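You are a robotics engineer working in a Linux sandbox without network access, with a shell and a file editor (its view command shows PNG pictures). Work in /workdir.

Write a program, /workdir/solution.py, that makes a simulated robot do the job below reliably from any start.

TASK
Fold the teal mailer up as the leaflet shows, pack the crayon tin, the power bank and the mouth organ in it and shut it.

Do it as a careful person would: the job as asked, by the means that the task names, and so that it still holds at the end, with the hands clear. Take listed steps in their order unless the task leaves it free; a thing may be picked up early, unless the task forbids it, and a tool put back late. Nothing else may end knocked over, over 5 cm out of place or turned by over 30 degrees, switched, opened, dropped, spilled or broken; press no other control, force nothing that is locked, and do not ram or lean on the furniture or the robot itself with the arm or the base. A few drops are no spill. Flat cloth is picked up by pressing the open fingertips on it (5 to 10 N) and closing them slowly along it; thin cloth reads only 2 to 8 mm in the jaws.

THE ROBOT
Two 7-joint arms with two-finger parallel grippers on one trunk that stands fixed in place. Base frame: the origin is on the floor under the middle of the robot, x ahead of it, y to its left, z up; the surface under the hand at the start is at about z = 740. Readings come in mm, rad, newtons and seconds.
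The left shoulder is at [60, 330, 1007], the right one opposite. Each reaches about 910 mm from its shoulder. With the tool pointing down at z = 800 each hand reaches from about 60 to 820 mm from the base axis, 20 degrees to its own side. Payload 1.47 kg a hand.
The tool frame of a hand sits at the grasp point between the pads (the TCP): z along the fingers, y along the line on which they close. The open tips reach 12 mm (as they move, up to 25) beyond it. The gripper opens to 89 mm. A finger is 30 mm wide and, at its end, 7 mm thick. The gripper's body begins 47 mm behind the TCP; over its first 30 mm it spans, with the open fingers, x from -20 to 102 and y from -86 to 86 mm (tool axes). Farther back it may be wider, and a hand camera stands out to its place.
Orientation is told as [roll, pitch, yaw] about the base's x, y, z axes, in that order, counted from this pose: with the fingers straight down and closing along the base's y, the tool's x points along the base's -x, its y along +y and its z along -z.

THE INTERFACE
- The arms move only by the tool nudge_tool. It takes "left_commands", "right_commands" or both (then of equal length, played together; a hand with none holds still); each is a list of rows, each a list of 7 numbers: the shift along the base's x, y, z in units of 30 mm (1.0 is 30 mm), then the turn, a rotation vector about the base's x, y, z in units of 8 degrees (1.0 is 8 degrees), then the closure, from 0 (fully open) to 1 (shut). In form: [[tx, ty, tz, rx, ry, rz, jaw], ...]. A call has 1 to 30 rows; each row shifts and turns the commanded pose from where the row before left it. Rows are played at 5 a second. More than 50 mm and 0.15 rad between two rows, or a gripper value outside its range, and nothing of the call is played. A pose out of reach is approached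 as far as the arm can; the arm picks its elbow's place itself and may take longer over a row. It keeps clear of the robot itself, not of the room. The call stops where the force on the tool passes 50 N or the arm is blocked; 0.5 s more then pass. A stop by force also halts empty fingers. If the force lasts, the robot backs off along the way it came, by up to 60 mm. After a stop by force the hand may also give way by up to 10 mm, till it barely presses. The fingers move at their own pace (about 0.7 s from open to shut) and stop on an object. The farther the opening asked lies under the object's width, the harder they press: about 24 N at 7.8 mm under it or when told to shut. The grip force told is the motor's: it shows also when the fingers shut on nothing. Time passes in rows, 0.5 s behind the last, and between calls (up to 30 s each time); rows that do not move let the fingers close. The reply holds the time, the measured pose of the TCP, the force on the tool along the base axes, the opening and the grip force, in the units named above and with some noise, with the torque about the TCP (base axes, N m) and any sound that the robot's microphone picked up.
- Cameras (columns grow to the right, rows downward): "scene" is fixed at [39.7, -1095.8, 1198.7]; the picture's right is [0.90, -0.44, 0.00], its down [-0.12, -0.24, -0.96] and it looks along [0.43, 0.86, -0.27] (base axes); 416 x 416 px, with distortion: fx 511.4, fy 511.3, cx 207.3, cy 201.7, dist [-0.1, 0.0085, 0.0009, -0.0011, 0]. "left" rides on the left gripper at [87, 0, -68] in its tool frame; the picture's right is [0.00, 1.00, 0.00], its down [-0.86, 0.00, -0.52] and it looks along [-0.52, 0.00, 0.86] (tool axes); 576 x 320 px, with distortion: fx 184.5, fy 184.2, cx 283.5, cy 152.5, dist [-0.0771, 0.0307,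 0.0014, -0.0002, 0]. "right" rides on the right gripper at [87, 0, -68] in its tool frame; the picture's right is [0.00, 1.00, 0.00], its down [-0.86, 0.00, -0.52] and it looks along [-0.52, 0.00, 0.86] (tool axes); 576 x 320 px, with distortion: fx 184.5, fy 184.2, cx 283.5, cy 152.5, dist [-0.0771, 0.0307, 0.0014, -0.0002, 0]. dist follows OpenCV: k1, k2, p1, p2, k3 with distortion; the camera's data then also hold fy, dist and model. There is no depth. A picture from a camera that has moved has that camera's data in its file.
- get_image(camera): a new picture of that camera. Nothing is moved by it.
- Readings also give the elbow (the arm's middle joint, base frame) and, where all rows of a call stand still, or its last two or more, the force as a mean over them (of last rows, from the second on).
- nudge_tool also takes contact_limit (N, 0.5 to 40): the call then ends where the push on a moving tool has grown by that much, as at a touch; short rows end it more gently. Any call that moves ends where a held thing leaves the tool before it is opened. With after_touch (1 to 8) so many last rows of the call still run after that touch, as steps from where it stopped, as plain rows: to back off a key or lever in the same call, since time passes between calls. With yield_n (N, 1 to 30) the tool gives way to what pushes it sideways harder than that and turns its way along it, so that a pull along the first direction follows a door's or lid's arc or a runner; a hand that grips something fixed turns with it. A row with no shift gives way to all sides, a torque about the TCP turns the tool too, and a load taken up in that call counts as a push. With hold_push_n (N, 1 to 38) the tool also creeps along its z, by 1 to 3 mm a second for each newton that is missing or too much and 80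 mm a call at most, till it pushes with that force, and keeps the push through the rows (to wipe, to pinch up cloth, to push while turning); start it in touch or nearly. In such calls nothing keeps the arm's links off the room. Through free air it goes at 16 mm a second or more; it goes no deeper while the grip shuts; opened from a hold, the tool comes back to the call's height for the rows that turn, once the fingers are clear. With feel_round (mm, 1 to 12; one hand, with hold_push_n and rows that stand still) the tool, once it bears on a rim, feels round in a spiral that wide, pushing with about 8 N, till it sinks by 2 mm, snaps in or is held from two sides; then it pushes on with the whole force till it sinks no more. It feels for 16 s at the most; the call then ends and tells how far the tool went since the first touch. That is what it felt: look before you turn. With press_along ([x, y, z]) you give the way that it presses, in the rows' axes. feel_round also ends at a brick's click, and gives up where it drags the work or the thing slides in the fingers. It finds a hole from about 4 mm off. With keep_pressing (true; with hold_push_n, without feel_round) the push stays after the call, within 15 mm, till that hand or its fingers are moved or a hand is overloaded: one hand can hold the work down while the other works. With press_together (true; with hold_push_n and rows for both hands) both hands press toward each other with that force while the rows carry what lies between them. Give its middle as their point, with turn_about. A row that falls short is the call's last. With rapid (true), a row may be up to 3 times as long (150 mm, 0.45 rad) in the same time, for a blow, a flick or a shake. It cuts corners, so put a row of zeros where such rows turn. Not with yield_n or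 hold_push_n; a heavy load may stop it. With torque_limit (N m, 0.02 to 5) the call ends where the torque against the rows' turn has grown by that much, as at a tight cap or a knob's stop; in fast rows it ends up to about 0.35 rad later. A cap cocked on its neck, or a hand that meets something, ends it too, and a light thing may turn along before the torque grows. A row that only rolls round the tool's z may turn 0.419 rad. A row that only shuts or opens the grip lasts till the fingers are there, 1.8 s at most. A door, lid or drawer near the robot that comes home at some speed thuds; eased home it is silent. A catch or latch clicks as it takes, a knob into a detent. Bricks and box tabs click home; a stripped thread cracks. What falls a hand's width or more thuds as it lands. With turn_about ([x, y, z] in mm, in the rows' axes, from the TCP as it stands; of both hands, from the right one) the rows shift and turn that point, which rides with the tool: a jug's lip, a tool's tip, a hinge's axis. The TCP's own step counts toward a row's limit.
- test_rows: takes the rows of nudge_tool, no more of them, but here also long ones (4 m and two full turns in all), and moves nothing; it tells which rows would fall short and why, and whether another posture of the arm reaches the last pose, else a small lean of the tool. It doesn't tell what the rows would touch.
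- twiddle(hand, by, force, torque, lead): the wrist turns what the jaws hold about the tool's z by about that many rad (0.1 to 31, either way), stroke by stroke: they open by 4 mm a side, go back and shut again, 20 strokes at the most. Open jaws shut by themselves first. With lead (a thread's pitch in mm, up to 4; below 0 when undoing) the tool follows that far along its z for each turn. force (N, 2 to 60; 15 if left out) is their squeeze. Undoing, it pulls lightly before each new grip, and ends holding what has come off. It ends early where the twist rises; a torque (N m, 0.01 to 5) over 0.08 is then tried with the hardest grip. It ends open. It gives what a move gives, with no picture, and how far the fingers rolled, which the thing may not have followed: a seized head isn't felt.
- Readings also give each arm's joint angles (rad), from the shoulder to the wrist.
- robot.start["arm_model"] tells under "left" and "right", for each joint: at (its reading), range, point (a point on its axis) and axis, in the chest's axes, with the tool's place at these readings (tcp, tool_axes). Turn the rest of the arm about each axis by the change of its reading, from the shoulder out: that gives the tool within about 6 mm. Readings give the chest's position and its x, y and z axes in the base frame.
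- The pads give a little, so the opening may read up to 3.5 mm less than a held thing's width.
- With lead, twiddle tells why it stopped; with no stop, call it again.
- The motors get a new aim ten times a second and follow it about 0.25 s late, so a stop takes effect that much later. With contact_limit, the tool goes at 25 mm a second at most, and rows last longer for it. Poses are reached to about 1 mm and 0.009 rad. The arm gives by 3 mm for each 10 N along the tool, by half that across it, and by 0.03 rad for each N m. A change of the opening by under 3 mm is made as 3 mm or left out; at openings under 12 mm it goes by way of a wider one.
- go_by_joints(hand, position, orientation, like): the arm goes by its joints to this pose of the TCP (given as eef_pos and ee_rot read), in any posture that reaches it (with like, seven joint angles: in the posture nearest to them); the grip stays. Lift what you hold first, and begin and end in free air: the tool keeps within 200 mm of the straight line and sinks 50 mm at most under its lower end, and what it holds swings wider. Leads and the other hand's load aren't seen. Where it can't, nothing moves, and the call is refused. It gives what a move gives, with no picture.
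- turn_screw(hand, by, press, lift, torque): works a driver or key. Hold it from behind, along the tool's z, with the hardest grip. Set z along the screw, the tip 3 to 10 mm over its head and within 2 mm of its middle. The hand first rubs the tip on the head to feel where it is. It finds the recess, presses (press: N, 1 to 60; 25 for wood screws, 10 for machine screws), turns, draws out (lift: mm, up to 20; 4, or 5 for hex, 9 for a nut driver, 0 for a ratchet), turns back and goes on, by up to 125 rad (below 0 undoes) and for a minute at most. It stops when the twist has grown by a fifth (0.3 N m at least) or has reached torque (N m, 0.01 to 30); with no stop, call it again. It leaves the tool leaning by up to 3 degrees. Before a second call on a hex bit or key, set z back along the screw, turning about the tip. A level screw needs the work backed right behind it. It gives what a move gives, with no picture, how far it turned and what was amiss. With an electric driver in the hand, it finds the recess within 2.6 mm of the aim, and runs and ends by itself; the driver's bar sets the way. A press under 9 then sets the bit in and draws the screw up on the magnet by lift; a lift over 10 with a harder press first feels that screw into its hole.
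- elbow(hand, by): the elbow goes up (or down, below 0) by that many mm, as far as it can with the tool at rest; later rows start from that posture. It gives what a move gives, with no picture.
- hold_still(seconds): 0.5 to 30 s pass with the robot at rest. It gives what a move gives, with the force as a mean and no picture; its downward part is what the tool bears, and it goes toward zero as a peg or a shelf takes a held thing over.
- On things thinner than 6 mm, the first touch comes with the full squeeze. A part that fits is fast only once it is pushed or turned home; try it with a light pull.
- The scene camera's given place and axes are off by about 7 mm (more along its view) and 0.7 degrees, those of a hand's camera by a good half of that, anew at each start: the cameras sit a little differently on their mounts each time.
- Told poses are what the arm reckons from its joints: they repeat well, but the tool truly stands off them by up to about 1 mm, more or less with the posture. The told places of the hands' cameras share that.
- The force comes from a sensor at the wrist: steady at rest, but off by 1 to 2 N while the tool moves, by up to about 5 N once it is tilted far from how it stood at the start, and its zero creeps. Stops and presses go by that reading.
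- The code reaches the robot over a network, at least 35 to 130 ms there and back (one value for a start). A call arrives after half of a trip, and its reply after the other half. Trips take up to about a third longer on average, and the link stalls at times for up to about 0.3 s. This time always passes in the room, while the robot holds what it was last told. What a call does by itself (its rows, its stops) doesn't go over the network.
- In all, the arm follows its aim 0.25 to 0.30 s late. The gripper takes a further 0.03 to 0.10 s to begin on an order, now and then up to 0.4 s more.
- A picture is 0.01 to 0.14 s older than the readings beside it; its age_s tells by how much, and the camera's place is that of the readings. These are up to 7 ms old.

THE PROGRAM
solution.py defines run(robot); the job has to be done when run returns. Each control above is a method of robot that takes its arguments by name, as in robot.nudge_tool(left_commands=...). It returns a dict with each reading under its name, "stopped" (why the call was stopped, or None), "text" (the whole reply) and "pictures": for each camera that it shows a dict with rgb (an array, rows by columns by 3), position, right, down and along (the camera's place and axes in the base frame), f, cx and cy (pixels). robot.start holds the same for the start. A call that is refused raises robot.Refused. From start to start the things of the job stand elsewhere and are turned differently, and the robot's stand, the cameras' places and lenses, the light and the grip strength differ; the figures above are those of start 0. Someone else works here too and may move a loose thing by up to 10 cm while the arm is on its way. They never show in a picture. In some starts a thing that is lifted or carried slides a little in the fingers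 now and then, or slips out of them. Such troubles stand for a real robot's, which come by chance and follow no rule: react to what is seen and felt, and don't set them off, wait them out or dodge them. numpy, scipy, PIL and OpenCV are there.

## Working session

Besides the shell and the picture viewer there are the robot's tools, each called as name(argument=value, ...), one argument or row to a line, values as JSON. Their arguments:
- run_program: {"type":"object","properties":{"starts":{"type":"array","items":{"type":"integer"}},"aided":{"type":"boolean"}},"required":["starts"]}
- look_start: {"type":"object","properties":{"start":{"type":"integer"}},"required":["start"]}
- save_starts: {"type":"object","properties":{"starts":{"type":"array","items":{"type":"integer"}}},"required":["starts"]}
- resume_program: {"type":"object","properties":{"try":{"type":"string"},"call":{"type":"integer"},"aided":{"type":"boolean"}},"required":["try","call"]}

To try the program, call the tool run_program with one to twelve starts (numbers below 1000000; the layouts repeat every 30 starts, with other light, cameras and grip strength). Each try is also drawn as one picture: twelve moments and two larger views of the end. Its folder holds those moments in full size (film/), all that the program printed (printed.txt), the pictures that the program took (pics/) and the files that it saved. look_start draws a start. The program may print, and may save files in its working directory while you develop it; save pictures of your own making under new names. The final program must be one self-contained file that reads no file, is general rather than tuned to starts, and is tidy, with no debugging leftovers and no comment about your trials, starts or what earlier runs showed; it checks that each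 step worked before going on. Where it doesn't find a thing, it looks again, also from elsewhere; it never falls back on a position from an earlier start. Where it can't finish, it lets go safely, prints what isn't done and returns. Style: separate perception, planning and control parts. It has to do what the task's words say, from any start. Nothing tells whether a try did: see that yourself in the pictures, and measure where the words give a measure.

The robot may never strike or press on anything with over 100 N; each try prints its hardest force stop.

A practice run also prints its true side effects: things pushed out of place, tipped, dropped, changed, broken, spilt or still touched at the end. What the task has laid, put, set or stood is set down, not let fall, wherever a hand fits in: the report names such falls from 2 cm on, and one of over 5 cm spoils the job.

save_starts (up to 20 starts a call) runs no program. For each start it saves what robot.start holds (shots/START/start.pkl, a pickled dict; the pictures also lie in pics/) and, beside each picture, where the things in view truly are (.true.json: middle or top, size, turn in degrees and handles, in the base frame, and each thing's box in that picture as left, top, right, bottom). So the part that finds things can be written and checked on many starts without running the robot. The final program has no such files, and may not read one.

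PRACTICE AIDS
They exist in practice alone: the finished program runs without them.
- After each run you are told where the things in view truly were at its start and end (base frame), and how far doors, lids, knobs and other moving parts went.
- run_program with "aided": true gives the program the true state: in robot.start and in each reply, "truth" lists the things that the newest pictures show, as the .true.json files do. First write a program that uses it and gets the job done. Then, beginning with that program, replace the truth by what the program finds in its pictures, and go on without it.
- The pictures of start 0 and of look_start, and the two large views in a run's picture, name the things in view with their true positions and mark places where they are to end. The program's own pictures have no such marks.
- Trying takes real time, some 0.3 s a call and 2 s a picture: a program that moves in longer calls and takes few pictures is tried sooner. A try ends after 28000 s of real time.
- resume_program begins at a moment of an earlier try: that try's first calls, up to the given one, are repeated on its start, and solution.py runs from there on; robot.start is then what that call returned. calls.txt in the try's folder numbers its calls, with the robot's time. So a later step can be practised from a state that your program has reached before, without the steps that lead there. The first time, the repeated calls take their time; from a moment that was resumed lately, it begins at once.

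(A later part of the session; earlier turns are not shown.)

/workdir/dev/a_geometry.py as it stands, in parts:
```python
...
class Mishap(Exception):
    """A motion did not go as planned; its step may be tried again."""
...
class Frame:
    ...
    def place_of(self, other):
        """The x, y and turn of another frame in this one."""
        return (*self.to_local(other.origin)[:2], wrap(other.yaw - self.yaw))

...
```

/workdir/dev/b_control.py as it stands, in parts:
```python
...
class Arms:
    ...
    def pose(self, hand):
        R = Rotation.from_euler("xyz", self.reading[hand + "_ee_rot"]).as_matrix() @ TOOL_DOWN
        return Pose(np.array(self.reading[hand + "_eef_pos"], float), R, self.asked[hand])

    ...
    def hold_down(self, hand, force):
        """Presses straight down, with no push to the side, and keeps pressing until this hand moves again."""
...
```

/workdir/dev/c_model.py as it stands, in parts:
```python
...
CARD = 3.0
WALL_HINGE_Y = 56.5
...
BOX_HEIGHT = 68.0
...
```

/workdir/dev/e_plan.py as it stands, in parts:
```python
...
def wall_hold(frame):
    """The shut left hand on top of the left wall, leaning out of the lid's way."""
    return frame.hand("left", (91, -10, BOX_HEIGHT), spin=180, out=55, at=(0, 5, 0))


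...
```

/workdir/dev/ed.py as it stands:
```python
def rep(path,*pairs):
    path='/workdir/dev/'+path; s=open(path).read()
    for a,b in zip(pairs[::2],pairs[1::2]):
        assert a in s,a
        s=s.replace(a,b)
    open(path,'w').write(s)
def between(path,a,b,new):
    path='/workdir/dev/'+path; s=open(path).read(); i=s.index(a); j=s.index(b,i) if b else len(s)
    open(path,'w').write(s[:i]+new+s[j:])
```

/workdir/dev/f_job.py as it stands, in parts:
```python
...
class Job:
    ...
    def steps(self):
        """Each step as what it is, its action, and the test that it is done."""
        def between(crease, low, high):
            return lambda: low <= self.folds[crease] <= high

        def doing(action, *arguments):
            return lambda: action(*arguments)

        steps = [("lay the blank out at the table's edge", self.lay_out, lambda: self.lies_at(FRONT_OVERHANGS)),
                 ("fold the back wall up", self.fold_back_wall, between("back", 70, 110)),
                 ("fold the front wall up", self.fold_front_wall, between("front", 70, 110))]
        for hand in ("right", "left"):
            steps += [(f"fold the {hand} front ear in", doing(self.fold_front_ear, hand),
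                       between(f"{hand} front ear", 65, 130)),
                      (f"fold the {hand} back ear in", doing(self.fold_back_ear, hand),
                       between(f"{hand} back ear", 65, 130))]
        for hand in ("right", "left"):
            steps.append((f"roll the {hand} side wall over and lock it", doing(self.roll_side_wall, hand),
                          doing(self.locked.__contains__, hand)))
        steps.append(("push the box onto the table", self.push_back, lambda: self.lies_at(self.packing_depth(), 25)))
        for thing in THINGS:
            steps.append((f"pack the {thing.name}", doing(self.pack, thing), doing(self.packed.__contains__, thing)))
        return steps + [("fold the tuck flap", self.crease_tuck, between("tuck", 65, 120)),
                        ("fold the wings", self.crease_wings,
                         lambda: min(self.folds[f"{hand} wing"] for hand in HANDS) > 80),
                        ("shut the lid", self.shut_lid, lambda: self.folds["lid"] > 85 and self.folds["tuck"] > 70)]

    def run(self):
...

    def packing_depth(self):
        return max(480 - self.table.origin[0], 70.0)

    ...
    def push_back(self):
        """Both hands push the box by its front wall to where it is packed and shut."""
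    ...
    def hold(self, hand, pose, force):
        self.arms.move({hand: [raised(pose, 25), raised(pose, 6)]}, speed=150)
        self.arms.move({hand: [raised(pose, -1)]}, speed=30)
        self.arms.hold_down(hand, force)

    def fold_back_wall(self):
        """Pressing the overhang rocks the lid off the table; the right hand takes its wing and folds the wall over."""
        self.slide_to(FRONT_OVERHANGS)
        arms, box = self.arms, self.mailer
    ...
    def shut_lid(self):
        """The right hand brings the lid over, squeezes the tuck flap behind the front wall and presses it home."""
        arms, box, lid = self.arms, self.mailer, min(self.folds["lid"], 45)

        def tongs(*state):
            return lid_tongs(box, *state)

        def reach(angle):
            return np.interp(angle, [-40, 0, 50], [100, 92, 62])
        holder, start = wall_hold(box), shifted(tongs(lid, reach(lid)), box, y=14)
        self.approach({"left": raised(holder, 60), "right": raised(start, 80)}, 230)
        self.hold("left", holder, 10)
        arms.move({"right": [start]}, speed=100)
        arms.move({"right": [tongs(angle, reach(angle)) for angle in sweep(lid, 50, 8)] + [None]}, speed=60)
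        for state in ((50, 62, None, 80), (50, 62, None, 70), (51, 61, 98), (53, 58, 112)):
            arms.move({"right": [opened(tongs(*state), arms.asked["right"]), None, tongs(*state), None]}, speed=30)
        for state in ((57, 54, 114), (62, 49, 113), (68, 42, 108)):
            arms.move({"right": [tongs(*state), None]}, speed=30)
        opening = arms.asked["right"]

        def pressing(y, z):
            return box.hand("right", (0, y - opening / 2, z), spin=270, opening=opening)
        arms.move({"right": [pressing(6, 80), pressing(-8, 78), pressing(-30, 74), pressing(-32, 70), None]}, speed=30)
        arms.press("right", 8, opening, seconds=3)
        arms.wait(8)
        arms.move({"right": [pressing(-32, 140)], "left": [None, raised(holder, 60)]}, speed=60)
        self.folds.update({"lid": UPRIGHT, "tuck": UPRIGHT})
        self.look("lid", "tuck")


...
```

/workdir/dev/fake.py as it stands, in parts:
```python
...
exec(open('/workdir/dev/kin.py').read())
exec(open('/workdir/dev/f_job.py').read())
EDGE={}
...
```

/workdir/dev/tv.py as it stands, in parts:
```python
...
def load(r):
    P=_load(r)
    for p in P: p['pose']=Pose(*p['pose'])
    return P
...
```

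run_program(
  starts=[126,113],
  aided=true,
)

```text
start 126: the program ran to its end; ended at 895 s after 397 calls; force stops 0; side effects: none; picture: runs/050_start126/film.png
truly, at the start (base frame, mm): teal mailer middle [588.0, -32.0, 741.0], turned -126.0 degrees; crayon tin middle [549.0, -298.0, 748.0], turned -174.0 degrees; teal mailer inside top [592.0, -35.0, 743.0], turned -126.0 degrees; power bank middle [730.0, -323.0, 748.0], turned -40.0 degrees; mouth organ middle [657.0, 334.0, 749.0], turned 179.0 degrees; teal mailer right back ear middle [591.0, -177.0, 741.0], turned to 0.0 degrees (shut 90.0, open 0.0); teal mailer right inner wall middle [472.0, -191.0, 741.0], turned to 0.0 degrees (shut 90.0, open 0.0); teal mailer right lid wing middle [668.0, -222.0, 741.0], turned to 0.0 degrees (shut 90.0, open 0.0); teal mailer right wall top middle [493.0, -163.0, 741.0], turned to 0.0 degrees (shut 90.0, open 0.0); teal mailer right outer wall middle [514.0, -134.0, 741.0], turned to -0.0 degrees (shut 90.0, open 0.0); teal mailer back wall middle [660.0, -85.0, 741.0], turned to -0.0 degrees (shut 90.0, open 0.0); teal mailer front wall middle [517.0, 20.0, 741.0], turned to 0.0 degrees (shut 90.0, open 0.0); teal mailer left front ear middle [586.0, 112.0, 741.0], turned to -0.0 degrees (shut 90.0, open 0.0); teal mailer lid middle [731.0, -137.0, 741.0], turned to -0.0 degrees (shut 90.0, open 0.0); teal mailer right front ear middle [450.0, -73.0, 741.0], turned to -0.0 degrees (shut 90.0, open 0.0); teal mailer tuck flap middle [798.0, -186.0, 741.0], turned to -0.0 degrees (shut 90.0, open 0.0)
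truly, at the end (base frame, mm): teal mailer left wall top middle [512.0, 88.0, 806.0], turned to 93.0 degrees (shut 90.0, open 0.0); teal mailer right wall top middle [507.0, -92.0, 806.0], turned to 92.8 degrees (shut 90.0, open 0.0); teal mailer left lid wing middle [513.0, 79.0, 780.0], turned to 93.8 degrees (shut 90.0, open 0.0); teal mailer right lid wing middle [508.0, -82.0, 780.0], turned to 94.2 degrees (shut 90.0, open 0.0); teal mailer left outer wall middle [512.0, 92.0, 774.0], turned to 89.6 degrees (shut 90.0, open 0.0); teal mailer left inner wall middle [512.0, 85.0, 774.0], turned to 86.3 degrees (shut 90.0, open 0.0); teal mailer right outer wall middle [507.0, -95.0, 774.0], turned to 89.6 degrees (shut 90.0, open 0.0); teal mailer right inner wall middle [507.0, -88.0, 774.0], turned to 86.5 degrees (shut 90.0, open 0.0); teal mailer lid middle [510.0, -2.0, 804.0], turned to 91.2 degrees (shut 90.0, open 0.0); teal mailer back wall middle [565.0, -3.0, 774.0], turned to 91.2 degrees (shut 90.0, open 0.0); teal mailer front wall middle [453.0, 0.0, 774.0], turned to 89.2 degrees (shut 90.0, open 0.0); leaflet middle [982.0, 82.0, 873.0], turned -73.0 degrees
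truly, parts that move: teal mailer right back ear turns from 90 (shut) to 0 (open) degrees: 0 at the start, -70 to 150.1 on the way, 89.5 at the end; teal mailer right inner wall turns from 90 (shut) to 0 (open) degrees: 0 at the start, 0 to 110.7 on the way, 86.5 at the end; teal mailer right lid wing turns from 90 (shut) to 0 (open) degrees: 0 at the start, -23.7 to 157.5 on the way, 94.2 at the end; teal mailer right wall top turns from 90 (shut) to 0 (open) degrees: 0 at the start, 0 to 99.3 on the way, 92.8 at the end; teal mailer right outer wall turns from 90 (shut) to 0 (open) degrees: -0 at the start, -0 to 90.4 on the way, 89.6 at the end; teal mailer back wall turns from 90 (shut) to 0 (open) degrees: -0 at the start, -0.6 to 158.5 on the way, 91.2 at the end; teal mailer front wall turns from 90 (shut) to 0 (open) degrees: 0 at the start, -4.3 to 151.2 on the way, 89.2 at the end; teal mailer left front ear turns from 90 (shut) to 0 (open) degrees: -0 at the start, -45.7 to 154.9 on the way, 89.5 at the end

start 113: the program ran to its end; ended at 954 s after 422 calls; force stops 1, the hardest at 50 N; side effects: none; picture: runs/050_start113/film.png
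truly, at the start (base frame, mm): teal mailer middle [498.0, -10.0, 741.0], turned -4.0 degrees; crayon tin middle [390.0, -357.0, 748.0], turned 164.0 degrees; teal mailer inside top [498.0, -6.0, 743.0], turned -4.0 degrees; power bank middle [739.0, -293.0, 748.0], turned 126.0 degrees; mouth organ middle [436.0, 319.0, 749.0], turned 158.0 degrees; teal mailer left back ear middle [390.0, 86.0, 741.0], turned to 0.0 degrees (shut 90.0, open 0.0); teal mailer back wall middle [505.0, 79.0, 741.0], turned to -0.0 degrees (shut 90.0, open 0.0); teal mailer left lid wing middle [405.0, 174.0, 741.0], turned to 0.0 degrees (shut 90.0, open 0.0); teal mailer lid middle [511.0, 166.0, 741.0], turned to -0.0 degrees (shut 90.0, open 0.0); teal mailer left outer wall middle [372.0, 0.0, 741.0], turned to -0.0 degrees (shut 90.0, open 0.0); teal mailer tuck flap middle [517.0, 250.0, 741.0], turned to -0.0 degrees (shut 90.0, open 0.0); teal mailer left wall top middle [337.0, 2.0, 741.0], turned to -0.0 degrees (shut 90.0, open 0.0); teal mailer right lid wing middle [617.0, 159.0, 741.0], turned to 0.0 degrees (shut 90.0, open 0.0); teal mailer right back ear middle [619.0, 69.0, 741.0], turned to 0.0 degrees (shut 90.0, open 0.0); teal mailer left inner wall middle [301.0, 5.0, 741.0], turned to -0.0 degrees (shut 90.0, open 0.0); teal mailer left front ear middle [377.0, -89.0, 741.0], turned to -0.0 degrees (shut 90.0, open 0.0)
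truly, at the end (base frame, mm): teal mailer right wall top middle [482.0, -94.0, 806.0], turned to 92.9 degrees (shut 90.0, open 0.0); teal mailer left wall top middle [483.0, 86.0, 806.0], turned to 92.5 degrees (shut 90.0, open 0.0); teal mailer right lid wing middle [483.0, -84.0, 780.0], turned to 94.7 degrees (shut 90.0, open 0.0); teal mailer left lid wing middle [484.0, 77.0, 780.0], turned to 93.5 degrees (shut 90.0, open 0.0); teal mailer right outer wall middle [482.0, -97.0, 774.0], turned to 89.6 degrees (shut 90.0, open 0.0); teal mailer left outer wall middle [483.0, 90.0, 774.0], turned to 89.6 degrees (shut 90.0, open 0.0); teal mailer right inner wall middle [482.0, -90.0, 774.0], turned to 86.5 degrees (shut 90.0, open 0.0); teal mailer left inner wall middle [483.0, 83.0, 774.0], turned to 86.9 degrees (shut 90.0, open 0.0); teal mailer lid middle [483.0, -4.0, 804.0], turned to 91.2 degrees (shut 90.0, open 0.0); teal mailer back wall middle [539.0, -4.0, 774.0], turned to 91.2 degrees (shut 90.0, open 0.0); teal mailer front wall middle [426.0, -4.0, 774.0], turned to 89.2 degrees (shut 90.0, open 0.0); leaflet middle [898.0, 45.0, 873.0], turned -88.0 degrees
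truly, parts that move: teal mailer left back ear turns from 90 (shut) to 0 (open) degrees: 0 at the start, -67.3 to 151.6 on the way, 89.5 at the end; teal mailer back wall turns from 90 (shut) to 0 (open) degrees: -0 at the start, -0.7 to 157.6 on the way, 91.2 at the end; teal mailer left lid wing turns from 90 (shut) to 0 (open) degrees: 0 at the start, 0 to 156.6 on the way, 93.5 at the end; teal mailer lid turns from 90 (shut) to 0 (open) degrees: -0 at the start, -75.7 to 91.2 on the way, 91.2 at the end; teal mailer left outer wall turns from 90 (shut) to 0 (open) degrees: -0 at the start, -0 to 90.4 on the way, 89.6 at the end; teal mailer tuck flap turns from 90 (shut) to 0 (open) degrees: -0 at the start, -0.4 to 141.2 on the way, 88.5 at the end; teal mailer left wall top turns from 90 (shut) to 0 (open) degrees: -0 at the start, -0 to 99 on the way, 92.5 at the end; teal mailer right lid wing turns from 90 (shut) to 0 (open) degrees: 0 at the start, -27.2 to 158.3 on the way, 94.7 at the end
While trying to lay the blank out at the table's edge: the fingers met something beside the crayon tin
```

```bash
cd /workdir; ./mkfinal; for r in runs/050_*; do echo "## $r"; sed -n '/shut_lid/,$p' $r/log.txt | cut -c1-200; done
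```

```text
## runs/050_start113
#399 904s shut_lid:1664 l(-89,-10,132) r(0,108,215) M(0,0,1)y0 t0 
INPLACE True 197 14
#402 906s shut_lid:1665 l(-88,-10,78) 
#403 907s shut_lid:1665 l(-88,-10,72) 
#405 910s shut_lid:hold l(-88,-10,71) F(-1,-1,11) 
#406 912s shut_lid:1666 r(0,108,135) 
#407 917s shut_lid:1667 r(0,-34,108) F(-1,1,3) Lid=46
#408 919s shut_lid:1669 r(1,-29,107) F(0,2,2) o80 
#409 921s shut_lid:1669 r(0,-25,108) F(0,3,2) o71 Tk=87
#410 923s shut_lid:1669 r(0,-19,106) F(-1,2,3) o57 Lid=48 Tk=100
#411 924s shut_lid:1669 r(0,-15,103) F(-1,2,3) o51 Tk=113
#412 926s shut_lid:1671 r(0,-16,98) F(-1,0,4) o54 Lid=53
#413 928s shut_lid:1671 r(0,-14,92) F(0,-1,7) o60 Lid=57
#414 929s shut_lid:1671 r(0,-15,85) F(-1,0,6) o67 Lid=64 Tk=110
#416 933s shut_lid:1676 r(0,-65,70) F(0,1,4) o66 Lid=87 Tk=92
#417 937s shut_lid:pres r(0,-63,63) F(2,1,8) o67 Lid=91 Tk=88
#418 946s shut_lid:wait 
#419 949s shut_lid:1679 r(0,-67,137) o66 l(-88,-10,134) 
#420 954s look:1210 l(-130,57,240) r(130,58,240) 
SEE -0.6,-1.0,-0.6 Lid=90(91) Tk=90(88)
END bW=90 fW=89 LbE=90 LfE=90 LiW=87 LWg=94 LoW=90 LWt=92 Lid=91 RbE=90 RfE=90 RiW=86 RWg=95 RoW=90 RWt=93 Tk=88
## runs/050_start126
#374 846s shut_lid:1664 l(-88,-11,132) r(0,106,216) M(0,0,1)y1 t0 
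INPLACE True 204 5
#377 848s shut_lid:1665 l(-88,-10,78) 
#378 849s shut_lid:1665 l(-88,-10,72) F(0,-1,2) 
#380 852s shut_lid:hold l(-88,-10,71) F(0,0,10) 
#381 854s shut_lid:1666 r(1,107,136) 
#382 859s shut_lid:1667 r(-1,-34,109) F(0,1,3) Lid=45
#383 861s shut_lid:1669 r(0,-30,107) o80 Lid=47
#384 863s shut_lid:1669 r(1,-24,108) o71 Tk=88
#385 865s shut_lid:1669 r(-1,-18,107) F(-1,3,0) o59 Tk=101
#386 866s shut_lid:1669 r(-1,-16,104) F(-2,1,2) o53 Lid=49 Tk=110
#387 868s shut_lid:1671 r(-1,-16,99) F(-1,-1,5) o53 Lid=54 Tk=115
#388 869s shut_lid:1671 r(0,-14,92) F(-1,-1,5) o60 Lid=57 Tk=116
#389 870s shut_lid:1671 r(1,-14,84) F(-1,1,5) o69 Lid=62 Tk=113
#391 874s shut_lid:1676 r(-1,-65,70) o67 M(0,0,1)y-0 t0 Lid=87 Tk=93
#392 878s shut_lid:pres r(-1,-62,62) F(2,2,8) o68 Lid=91 Tk=88
#393 887s shut_lid:wait 
#394 890s shut_lid:1679 r(0,-68,134) o67 l(-88,-10,133) 
#395 895s look:1210 l(-130,54,240) r(131,62,239) 
SEE 0.3,-1.1,0.3 Lid=89(91) Tk=90(88)
END bW=91 fW=89 LbE=90 LfE=90 LiW=86 LWg=94 LoW=90 LWt=93 Lid=91 RbE=90 RfE=90 RiW=86 RWg=94 RoW=90 RWt=93 Tk=88
```

```bash
cd /workdir; grep -n "STOP\|thud" runs/050_start113/log.txt | cut -c1-250 | head; sed -n 1,32p runs/050_start113/log.txt | cut -c1-220; ls runs/049_start126/film runs/049_start113/film
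```

```text
13:#18 33s pick:touc r(-80,-353,16) o72  STOP stopped in row 6 (right hand): the force on the tool changed by as muc
26:#32 62s set_down:touc r(-26,-403,4) o50 tin(441,-410,748)y160 t0  STOP stopped in row 6 (right hand): the force on the tool changed by as muc
36:#42 80s set_down:touc r(149,-389,4) o45 bank(614,-408,748)y126 t0  STOP stopped in row 6 (right hand): the force on the tool changed by as muc
46:#52 99s set_down:touc l(-92,413,4) o27 organ(437,410,749)y158 t0  STOP stopped in row 6 (left hand): the force on the tool changed by as much
184:#224 504s square_walls:pres r(90,4,63) F(1,1,3) o64 bW=88 fW=89 RbE=90 STOP stopped in row 4 (right hand): the held thing left the tool; the comma
217:#261 579s square_walls:pres l(-90,3,62) F(-1,-1,3) o63 LfE=90 STOP stopped in row 2 (left hand): the held thing left the tool; the comman
259:#307 686s set_down:touc r(-1,4,7) o50 tin(484,7,751)y1 t0  STOP stopped in row 16 (right hand): the force on the tool changed by as mu
267:#315 696s set_down:touc r(1,10,8) o50 tin(490,5,751)y1 t0  STOP stopped in row 2 (right hand): the force on the tool changed by as muc
282:#331 737s set_down:touc r(0,4,23) o45 bank(487,5,767)y0 t0  STOP stopped in row 14 (right hand): the force on the tool changed by as mu
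290:#339 747s set_down:touc r(1,11,24) o45 bank(496,5,767)y0 t0  STOP stopped in row 3 (right hand): the force on the tool changed by as muc
#3 6s survey_pictu:1194 l(480,200,271) r(480,-199,271) M(498,-10,1)y-4 t0 tin(390,-357,748)y164 t0 bank(739,-293,748)y126 t0 organ(436,319,749)y158 t0 
#6 10s survey_pictu:1194 l(560,261,271) r(560,-260,271) 
#9 14s survey_pictu:1194 l(570,200,250) r(569,-200,250) 
#12 19s survey_pictu:1194 l(560,200,250) r(560,-201,250) 
TABLE 284.5 -89.84 foot 515 2,-4,-3 0,-2,-3
SEE crayon tin 1,-1,-0 1.04 0.36
SEE power bank 2,1,-1 1.55 0.30
SEE mouth organ 1,-1,0 0.68 0.39
==== #14 lay the blank out at the table's edge 
#15 29s pick:1258 l(-18,276,241) r(-82,-354,91) M(1,0,1)y0 t0 
SEE crayon tin 1,0,-1 1.27 0.36
#17 31s pick:1266 r(-81,-354,36) o72 tin(439,-324,748)y160 t0 
#18 33s pick:touc r(-80,-353,16) o72  STOP stopped in row 6 (right hand): the force on the tool changed by as muc
#19 37s let_go:1171 r(-82,-354,191) 
#20 40s look:1210 l(-10,188,240) r(10,-72,240) 
SEE -1.3,0.6,-0.4 f=-0(0) b=-0(-0) Lid=-0(-0) Tk=1(-0) LWg=0(0) RWg=-0(0) Lo=1(-0) LfE=2(-0) LbE=1(0) Ro=0(-0) RfE=1(-0) RbE=1(0)
#23 47s pick:1258 l(-18,277,240) r(-81,-354,90) M(1,-1,1)y0 t0 
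SEE crayon tin 0,2,-1 1.16 0.41
#25 51s pick:1258 l(-17,277,240) r(-31,-319,89) 
SEE crayon tin 1,1,-0 1.25 0.35
#27 53s pick:1266 r(-33,-317,37) o72 
#28 55s pick:touc r(-33,-318,9) o72 
#29 57s pick:1270 r(-33,-318,4) o50 
#30 58s pick:1272 r(-33,-317,28) o50 tin(441,-324,772)y160 t0 
#31 60s clear_space:1307 r(-27,-404,28) o50 tin(441,-411,771)y159 t0 
#32 62s set_down:touc r(-26,-403,4) o50 tin(441,-410,748)y160 t0  STOP stopped in row 6 (right hand): the force on the tool changed by as muc
#33 63s set_down:1292 r(-27,-403,6) o60 
#34 64s set_down:1294 r(-27,-404,96) o60 
#35 68s pick:1258 l(-17,277,240) r(260,-262,89) 
SEE power bank -2,0,-0 1.51 0.31
#37 71s pick:1266 r(265,-266,37) o67 
#38 73s pick:touc r(264,-266,8) o67 
runs/049_start113/film:
00_0s.png
01_34s.png
02_72s.png
03_100s.png
04_149s.png
05_208s.png
06_310s.png
07_384s.png
08_534s.png
09_657s.png
10_860s.png
11_916s.png

runs/049_start126/film:
00_0s.png
01_33s.png
02_70s.png
03_95s.png
04_129s.png
05_203s.png
06_271s.png
07_393s.png
08_486s.png
09_600s.png
10_828s.png
11_904s.png
```

```bash
cd /workdir; grep -n "STOP" runs/050_start113/log.txt | grep -v "set_down\|square_walls\|pick:touc" | cut -c1-400; grep -n "F([^)]*[3-9][0-9][,)]" runs/050_start113/log.txt | cut -c1-200 | head -20
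```

```text
(no output)
```

```bash
cd /workdir; cat > solution.py <<'EOF'
def show(r):
    print([ (t['name'], [round(v) for v in t['centre']], round(t.get('turned', t.get('yaw', 0)) or 0)) if isinstance(t, dict) else t for t in (r['truth'] if isinstance(r['truth'], list) else [])][:3])
def run(robot):
    s = robot.start
    print({k: v for k, v in s.items() if k.endswith(('eef_pos', 'force', 'opening'))})
    print(s['text'][-400:])
EOF
grep -n "def truth" -A12 dev/dbg.py | head -30
```

```text
8:def truth(a=None):
9-    for t in (a or DBG['job'].arms).reading.get('truth',[]): DBG['known'][t['name'].replace('teal mailer ','')]=t
10-    return DBG['known']
11-def true_folds():
12-    m={'front wall':'front','back wall':'back','tuck flap':'tuck'}
13-    return {m.get(k,k.replace(' wall top',' top').replace(' wall','').replace(' lid wing',' wing')):t['now'] for k,t in truth().items() if 'now' in t}
14-def angs(a,all=False):
15-    now={sh(k):t['now'] for k,t in sorted(truth(a).items()) if 'now' in t}
16-    ch={k:v for k,v in now.items() if abs(v-(0 if all else DBG['last'].get(k,0)))>1.5}
17-    DBG['last'].update(ch)
18-    return ' '.join('%s=%.0f'%kv for kv in ch.items())
19-def true_frame():
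20-    t=truth()['teal mailer']; return Frame(t['centre'][0],t['centre'][1],740,t['yaw'])
```

resume_program(
  try="049_start126",
  call=387,
  aided=true,
)

```text
start 126: the program ran to its end; ended at 883 s after 0 calls; force stops 0; side effects: lost mailer lid is still touched; picture: runs/051_start126/film.png
truly, at the start (base frame, mm): teal mailer middle [588.0, -32.0, 741.0], turned -126.0 degrees; crayon tin middle [549.0, -298.0, 748.0], turned -174.0 degrees; teal mailer inside top [592.0, -35.0, 743.0], turned -126.0 degrees; power bank middle [730.0, -323.0, 748.0], turned -40.0 degrees; mouth organ middle [657.0, 334.0, 749.0], turned 179.0 degrees; teal mailer right back ear middle [591.0, -177.0, 741.0], turned to 0.0 degrees (shut 90.0, open 0.0); teal mailer right inner wall middle [472.0, -191.0, 741.0], turned to 0.0 degrees (shut 90.0, open 0.0); teal mailer right lid wing middle [668.0, -222.0, 741.0], turned to 0.0 degrees (shut 90.0, open 0.0); teal mailer right wall top middle [493.0, -163.0, 741.0], turned to 0.0 degrees (shut 90.0, open 0.0); teal mailer right outer wall middle [514.0, -134.0, 741.0], turned to -0.0 degrees (shut 90.0, open 0.0); teal mailer back wall middle [660.0, -85.0, 741.0], turned to -0.0 degrees (shut 90.0, open 0.0); teal mailer front wall middle [517.0, 20.0, 741.0], turned to 0.0 degrees (shut 90.0, open 0.0); teal mailer left front ear middle [586.0, 112.0, 741.0], turned to -0.0 degrees (shut 90.0, open 0.0); teal mailer lid middle [731.0, -137.0, 741.0], turned to -0.0 degrees (shut 90.0, open 0.0); teal mailer right front ear middle [450.0, -73.0, 741.0], turned to -0.0 degrees (shut 90.0, open 0.0); teal mailer tuck flap middle [798.0, -186.0, 741.0], turned to -0.0 degrees (shut 90.0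, open 0.0)
truly, at the end (base frame, mm): teal mailer middle [475.0, 6.0, 741.0], turned -91.0 degrees; crayon tin middle [479.0, 6.0, 751.0], turned -1.0 degrees; teal mailer inside top [479.0, 6.0, 743.0], turned -91.0 degrees; power bank middle [484.0, 4.0, 767.0], turned 179.0 degrees; mouth organ middle [479.0, 6.0, 784.0], turned -91.0 degrees; teal mailer left wall top middle [476.0, 96.0, 806.0], turned to 92.4 degrees (shut 90.0, open 0.0); teal mailer lid middle [475.0, 6.0, 812.0], turned to 83.2 degrees (shut 90.0, open 0.0); teal mailer left back ear middle [507.0, 96.0, 772.0], turned to 89.5 degrees (shut 90.0, open 0.0); teal mailer left outer wall middle [477.0, 100.0, 774.0], turned to 89.6 degrees (shut 90.0, open 0.0); teal mailer left inner wall middle [476.0, 92.0, 774.0], turned to 86.9 degrees (shut 90.0, open 0.0); teal mailer left lid wing middle [474.0, 87.0, 788.0], turned to 92.0 degrees (shut 90.0, open 0.0); teal mailer tuck flap middle [421.0, 7.0, 788.0], turned to 95.9 degrees (shut 90.0, open 0.0); teal mailer front wall middle [418.0, 7.0, 774.0], turned to 89.7 degrees (shut 90.0, open 0.0); teal mailer left front ear middle [445.0, 97.0, 773.0], turned to 89.5 degrees (shut 90.0, open 0.0); teal mailer right lid wing middle [471.0, -74.0, 788.0], turned to 94.8 degrees (shut 90.0, open 0.0); teal mailer back wall middle [531.0, 5.0, 774.0], turned to 91.2 degrees (shut 90.0, open 0.0)
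truly, parts that move: teal mailer right back ear turns from 90 (shut) to 0 (open) degrees: 0 at the start, -72.4 to 150.7 on the way, 89.5 at the end; teal mailer right inner wall turns from 90 (shut) to 0 (open) degrees: 0 at the start, 0 to 109.1 on the way, 86.2 at the end; teal mailer right lid wing turns from 90 (shut) to 0 (open) degrees: 0 at the start, -24.3 to 158.5 on the way, 94.8 at the end; teal mailer right wall top turns from 90 (shut) to 0 (open) degrees: 0 at the start, 0 to 98.9 on the way, 93.1 at the end; teal mailer right outer wall turns from 90 (shut) to 0 (open) degrees: -0 at the start, -0 to 90.3 on the way, 89.6 at the end; teal mailer back wall turns from 90 (shut) to 0 (open) degrees: -0 at the start, -0.9 to 159.2 on the way, 91.2 at the end; teal mailer front wall turns from 90 (shut) to 0 (open) degrees: 0 at the start, -5.4 to 150.9 on the way, 89.7 at the end; teal mailer left front ear turns from 90 (shut) to 0 (open) degrees: -0 at the start, -44.4 to 154.3 on the way, 89.5 at the end
{'left_eef_pos': [500.3, 123.1, 797.2], 'left_ft_force': [-0.4, -0.2, 0.2], 'left_opening': 0.0, 'left_finger_force': 21.8, 'right_eef_pos': [444.1, 15.2, 831.5], 'right_ft_force': [2.2, 0.4, 3.1], 'right_opening': 66.8, 'right_finger_force': 2.0}
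005, -0.002, 1.55]
right_ft_force: [2.2, 0.4, 3.1]
right_moment: [-0.02, -0.14, 0.03]
right_opening: 66.8
right_finger_force: 2.0
right_joint angles: [0.297, 0.363, 0.463, 2.032, -0.23, 0.791, 2.485]
right_elbow: [195.0, -264.1, 1263.9]
right joints allow a turn about the tool's z of: [0.698, -6.109]
chest position: [0.1, 0.1, 1006.9]
chest axes: [[1.0, 0.0, 0.0], [0.0, 1.0, 0.0], [0.0, 0.0, 1.0]]
```

```bash
cd /workdir; ./mkfinal
```

```text
(no output)
```

```bash
cd /workdir; tail -23 runs/049_start113/calls.txt | head -9; for s in 120 121 124; do echo $s; tail -24 runs/049_start$s/calls.txt | head -11 | tr '\n' ';'; echo; done; python3 - <<'EOF'
import json, numpy as np, glob, os
for s,nm in ((126,'420'),(113,'431')):
    j=json.load(open(f'runs/049_start{s}/pics/{nm}_left.json'))
    ax=np.array([j['right'],j['down'],j['along']])
    # camera axes in tool frame
    T=np.array([[0,1,0],[-0.857,0,-0.515],[-0.515,0,0.857]])
    R=ax.T@T
    p=np.array(j['position'])-R@[87,0,-68]
    print(s,'tcp',p.round(1),'z',R[:,2].round(3),'x',R[:,0].round(3), 'edge', (p+R@[0,-5,24.46]).round(1))
print(j.keys())
EOF
cat dev/tv.py | head -60
```

```text
382 866.3 s get_image
383 866.4 s get_image
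384 867.7 s nudge_tool
385 868.7 s nudge_tool
386 870.3 s nudge_tool
387 871.6 s nudge_tool
388 873.2 s nudge_tool
389 878.7 s nudge_tool
390 880.5 s nudge_tool
120
348 798.0 s nudge_tool;349 798.1 s get_image;350 798.2 s get_image;351 799.4 s nudge_tool;352 800.4 s nudge_tool;353 802.0 s nudge_tool;354 803.2 s nudge_tool;355 804.8 s nudge_tool;356 810.0 s nudge_tool;357 811.8 s nudge_tool;358 813.6 s nudge_tool;
121
388 883.1 s get_image;389 883.2 s get_image;390 884.4 s nudge_tool;391 885.4 s nudge_tool;392 887.0 s nudge_tool;393 888.3 s nudge_tool;394 889.9 s nudge_tool;395 895.3 s nudge_tool;396 897.1 s nudge_tool;397 899.0 s nudge_tool;398 901.1 s nudge_tool;
124
407 885.9 s get_image;408 886.0 s get_image;409 887.1 s nudge_tool;410 888.1 s nudge_tool;411 889.7 s nudge_tool;412 890.9 s nudge_tool;413 892.4 s nudge_tool;414 897.6 s nudge_tool;415 899.4 s nudge_tool;416 901.1 s nudge_tool;417 903.2 s nudge_tool;
126 tcp [499.5 123.2 885.3] z [-0.023 -0.819 -0.573] x [ 1.    -0.025 -0.006] edge [498.9 106.1 867.2]
113 tcp [473.  110.2 886.2] z [-0.016 -0.816 -0.577] x [ 1.    -0.018 -0.003] edge [472.7  93.1 868. ]
dict_keys(['position', 'right', 'down', 'along', 'f', 'cx', 'cy', 'fy', 'dist', 'model', 'age_s'])
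import sys,time;sys.path.insert(0,'/workdir/dev')
import vis
from vis import montage,load as _load
exec(''.join(open('/workdir/dev/'+f).read() for f in('a_geometry.py','b_control.py','c_model.py','d_eyes.py','e_plan.py')))
np.set_printoptions(precision=1,suppress=True,linewidth=200)
def load(r):
    P=_load(r)
    for p in P: p['pose']=Pose(*p['pose'])
    return P
def tframe(p,n='teal mailer'):
    t=p['truth'][n]; return Frame(*t['centre'][:2],740,t['yaw'])
def tfolds(p):
    m={'front wall':'front','back wall':'back','tuck flap':'tuck'}
    return {m.get(k,k.replace(' wall top',' top').replace(' wall','').replace(' lid wing',' wing')):t['now'] for k,t in p['truth'].items() if 'now' in t}
def draw(E,v,F,folds,s=2):
    im=cv2.resize(np.clip(v.rgb*255*(0.6+0.4*v.clear[...,None]),0,255).astype(np.uint8),None,fx=s,fy=s,interpolation=cv2.INTER_CUBIC)
    for q in E.shape.contour(v,F,folds)[2]: cv2.circle(im,tuple(int(round((c+.5)*s-.5)) for c in q),1,(255,0,0),-1)
    return im
```

```bash
cd /workdir; sed -n 13p runs/050_start113/log.txt; grep -n "STOP" dev/dbg.py | cut -c1-200; cat > /tmp/e.py <<'EOF'
exec(open('/workdir/dev/ed.py').read())
rep('e_plan.py', """(91, -10, BOX_HEIGHT), spin=180, out=55, at=(0, 5, 0))""", """(89, -10, BOX_HEIGHT), spin=180, out=73, at=(0, 5, 0))""",
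 """The shut left hand on top of the left wall, leaning out of the lid's way.""", """The shut left hand lies nearly level, its tip on top of the left wall and out of the lid's way.""")
rep('f_job.py', """        self.arms.hold_down(hand, force)

""", """        self.arms.hold_down(hand, force)
        if self.arms.pose(hand).p[2] < pose.p[2] - 8:
            raise Mishap(f"the {hand} hand slid off the mailer")

""", """                        ("shut the lid", self.shut_lid, lambda: self.folds["lid"] > 85 and self.folds["tuck"] > 70)]
""", """                        ("shut the lid", self.shut_lid, lambda: self.folds["lid"] > 85 and self.folds["tuck"] > 70),
                        ("leave the box clear of the table's edge", self.push_back, self.wholly_on_table)]
""", """    def packing_depth(self):
""", """    def wholly_on_table(self):
        return self.table.place_of(self.mailer)[1] > WALL_HINGE_Y + CARD

    def packing_depth(self):
""", """        arms, box, lid = self.arms, self.mailer, min(self.folds["lid"], 45)
""", """        if not self.wholly_on_table():
            self.push_back()
        arms, box, lid = self.arms, self.mailer, min(self.folds["lid"], 45)
""")
EOF
python3 /tmp/e.py; grep -h ":hold " runs/048_start{2,53,56}/log.txt | cut -c1-90 | awk '{print $3,$4,$5}' | sort | uniq | awk 'NR%2==0' | head -30
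```

```text
#18 33s pick:touc r(-80,-353,16) o72  STOP stopped in row 6 (right hand): the force on the tool changed by as muc
42:    if a.reading.get('stopped'): o.append('STOP '+a.reading['stopped'][:70])
crease_tuck:hold l(-88,-10,71) F(0,-1,9)
fold_back_ea:hold l(-40,4,6) F(-1,-1,23)
fold_back_ea:hold l(-41,3,6) F(0,0,25)
fold_back_ea:hold r(41,3,6) F(0,0,23)
fold_back_wa:hold l(-57,-27,8) F(0,1,26)
fold_back_wa:hold l(-58,-27,8) F(1,-1,26)
fold_front_e:hold l(-41,3,6) F(0,-1,23)
fold_front_e:hold r(40,4,7) F(0,-1,23)
fold_front_e:hold r(42,3,6) F(0,0,24)
fold_front_w:hold l(-58,20,2) F(-1,-1,31)
roll_side_wa:hold l(-41,3,6) F(1,0,20)
roll_side_wa:hold l(-42,3,6) F(0,0,8)
roll_side_wa:hold l(-42,4,6) F(0,1,9)
roll_side_wa:hold r(40,3,6) F(0,-1,21)
roll_side_wa:hold r(41,3,6) F(0,-1,18)
roll_side_wa:hold r(42,3,6) F(0,-1,19)
shut_lid:hold l(-87,-10,71) F(-1,-1,10)
shut_lid:hold l(-88,-9,71) F(0,0,11)
```

```bash
cd /workdir; ./mk dev/stub.py
```

```text
(no output)
```

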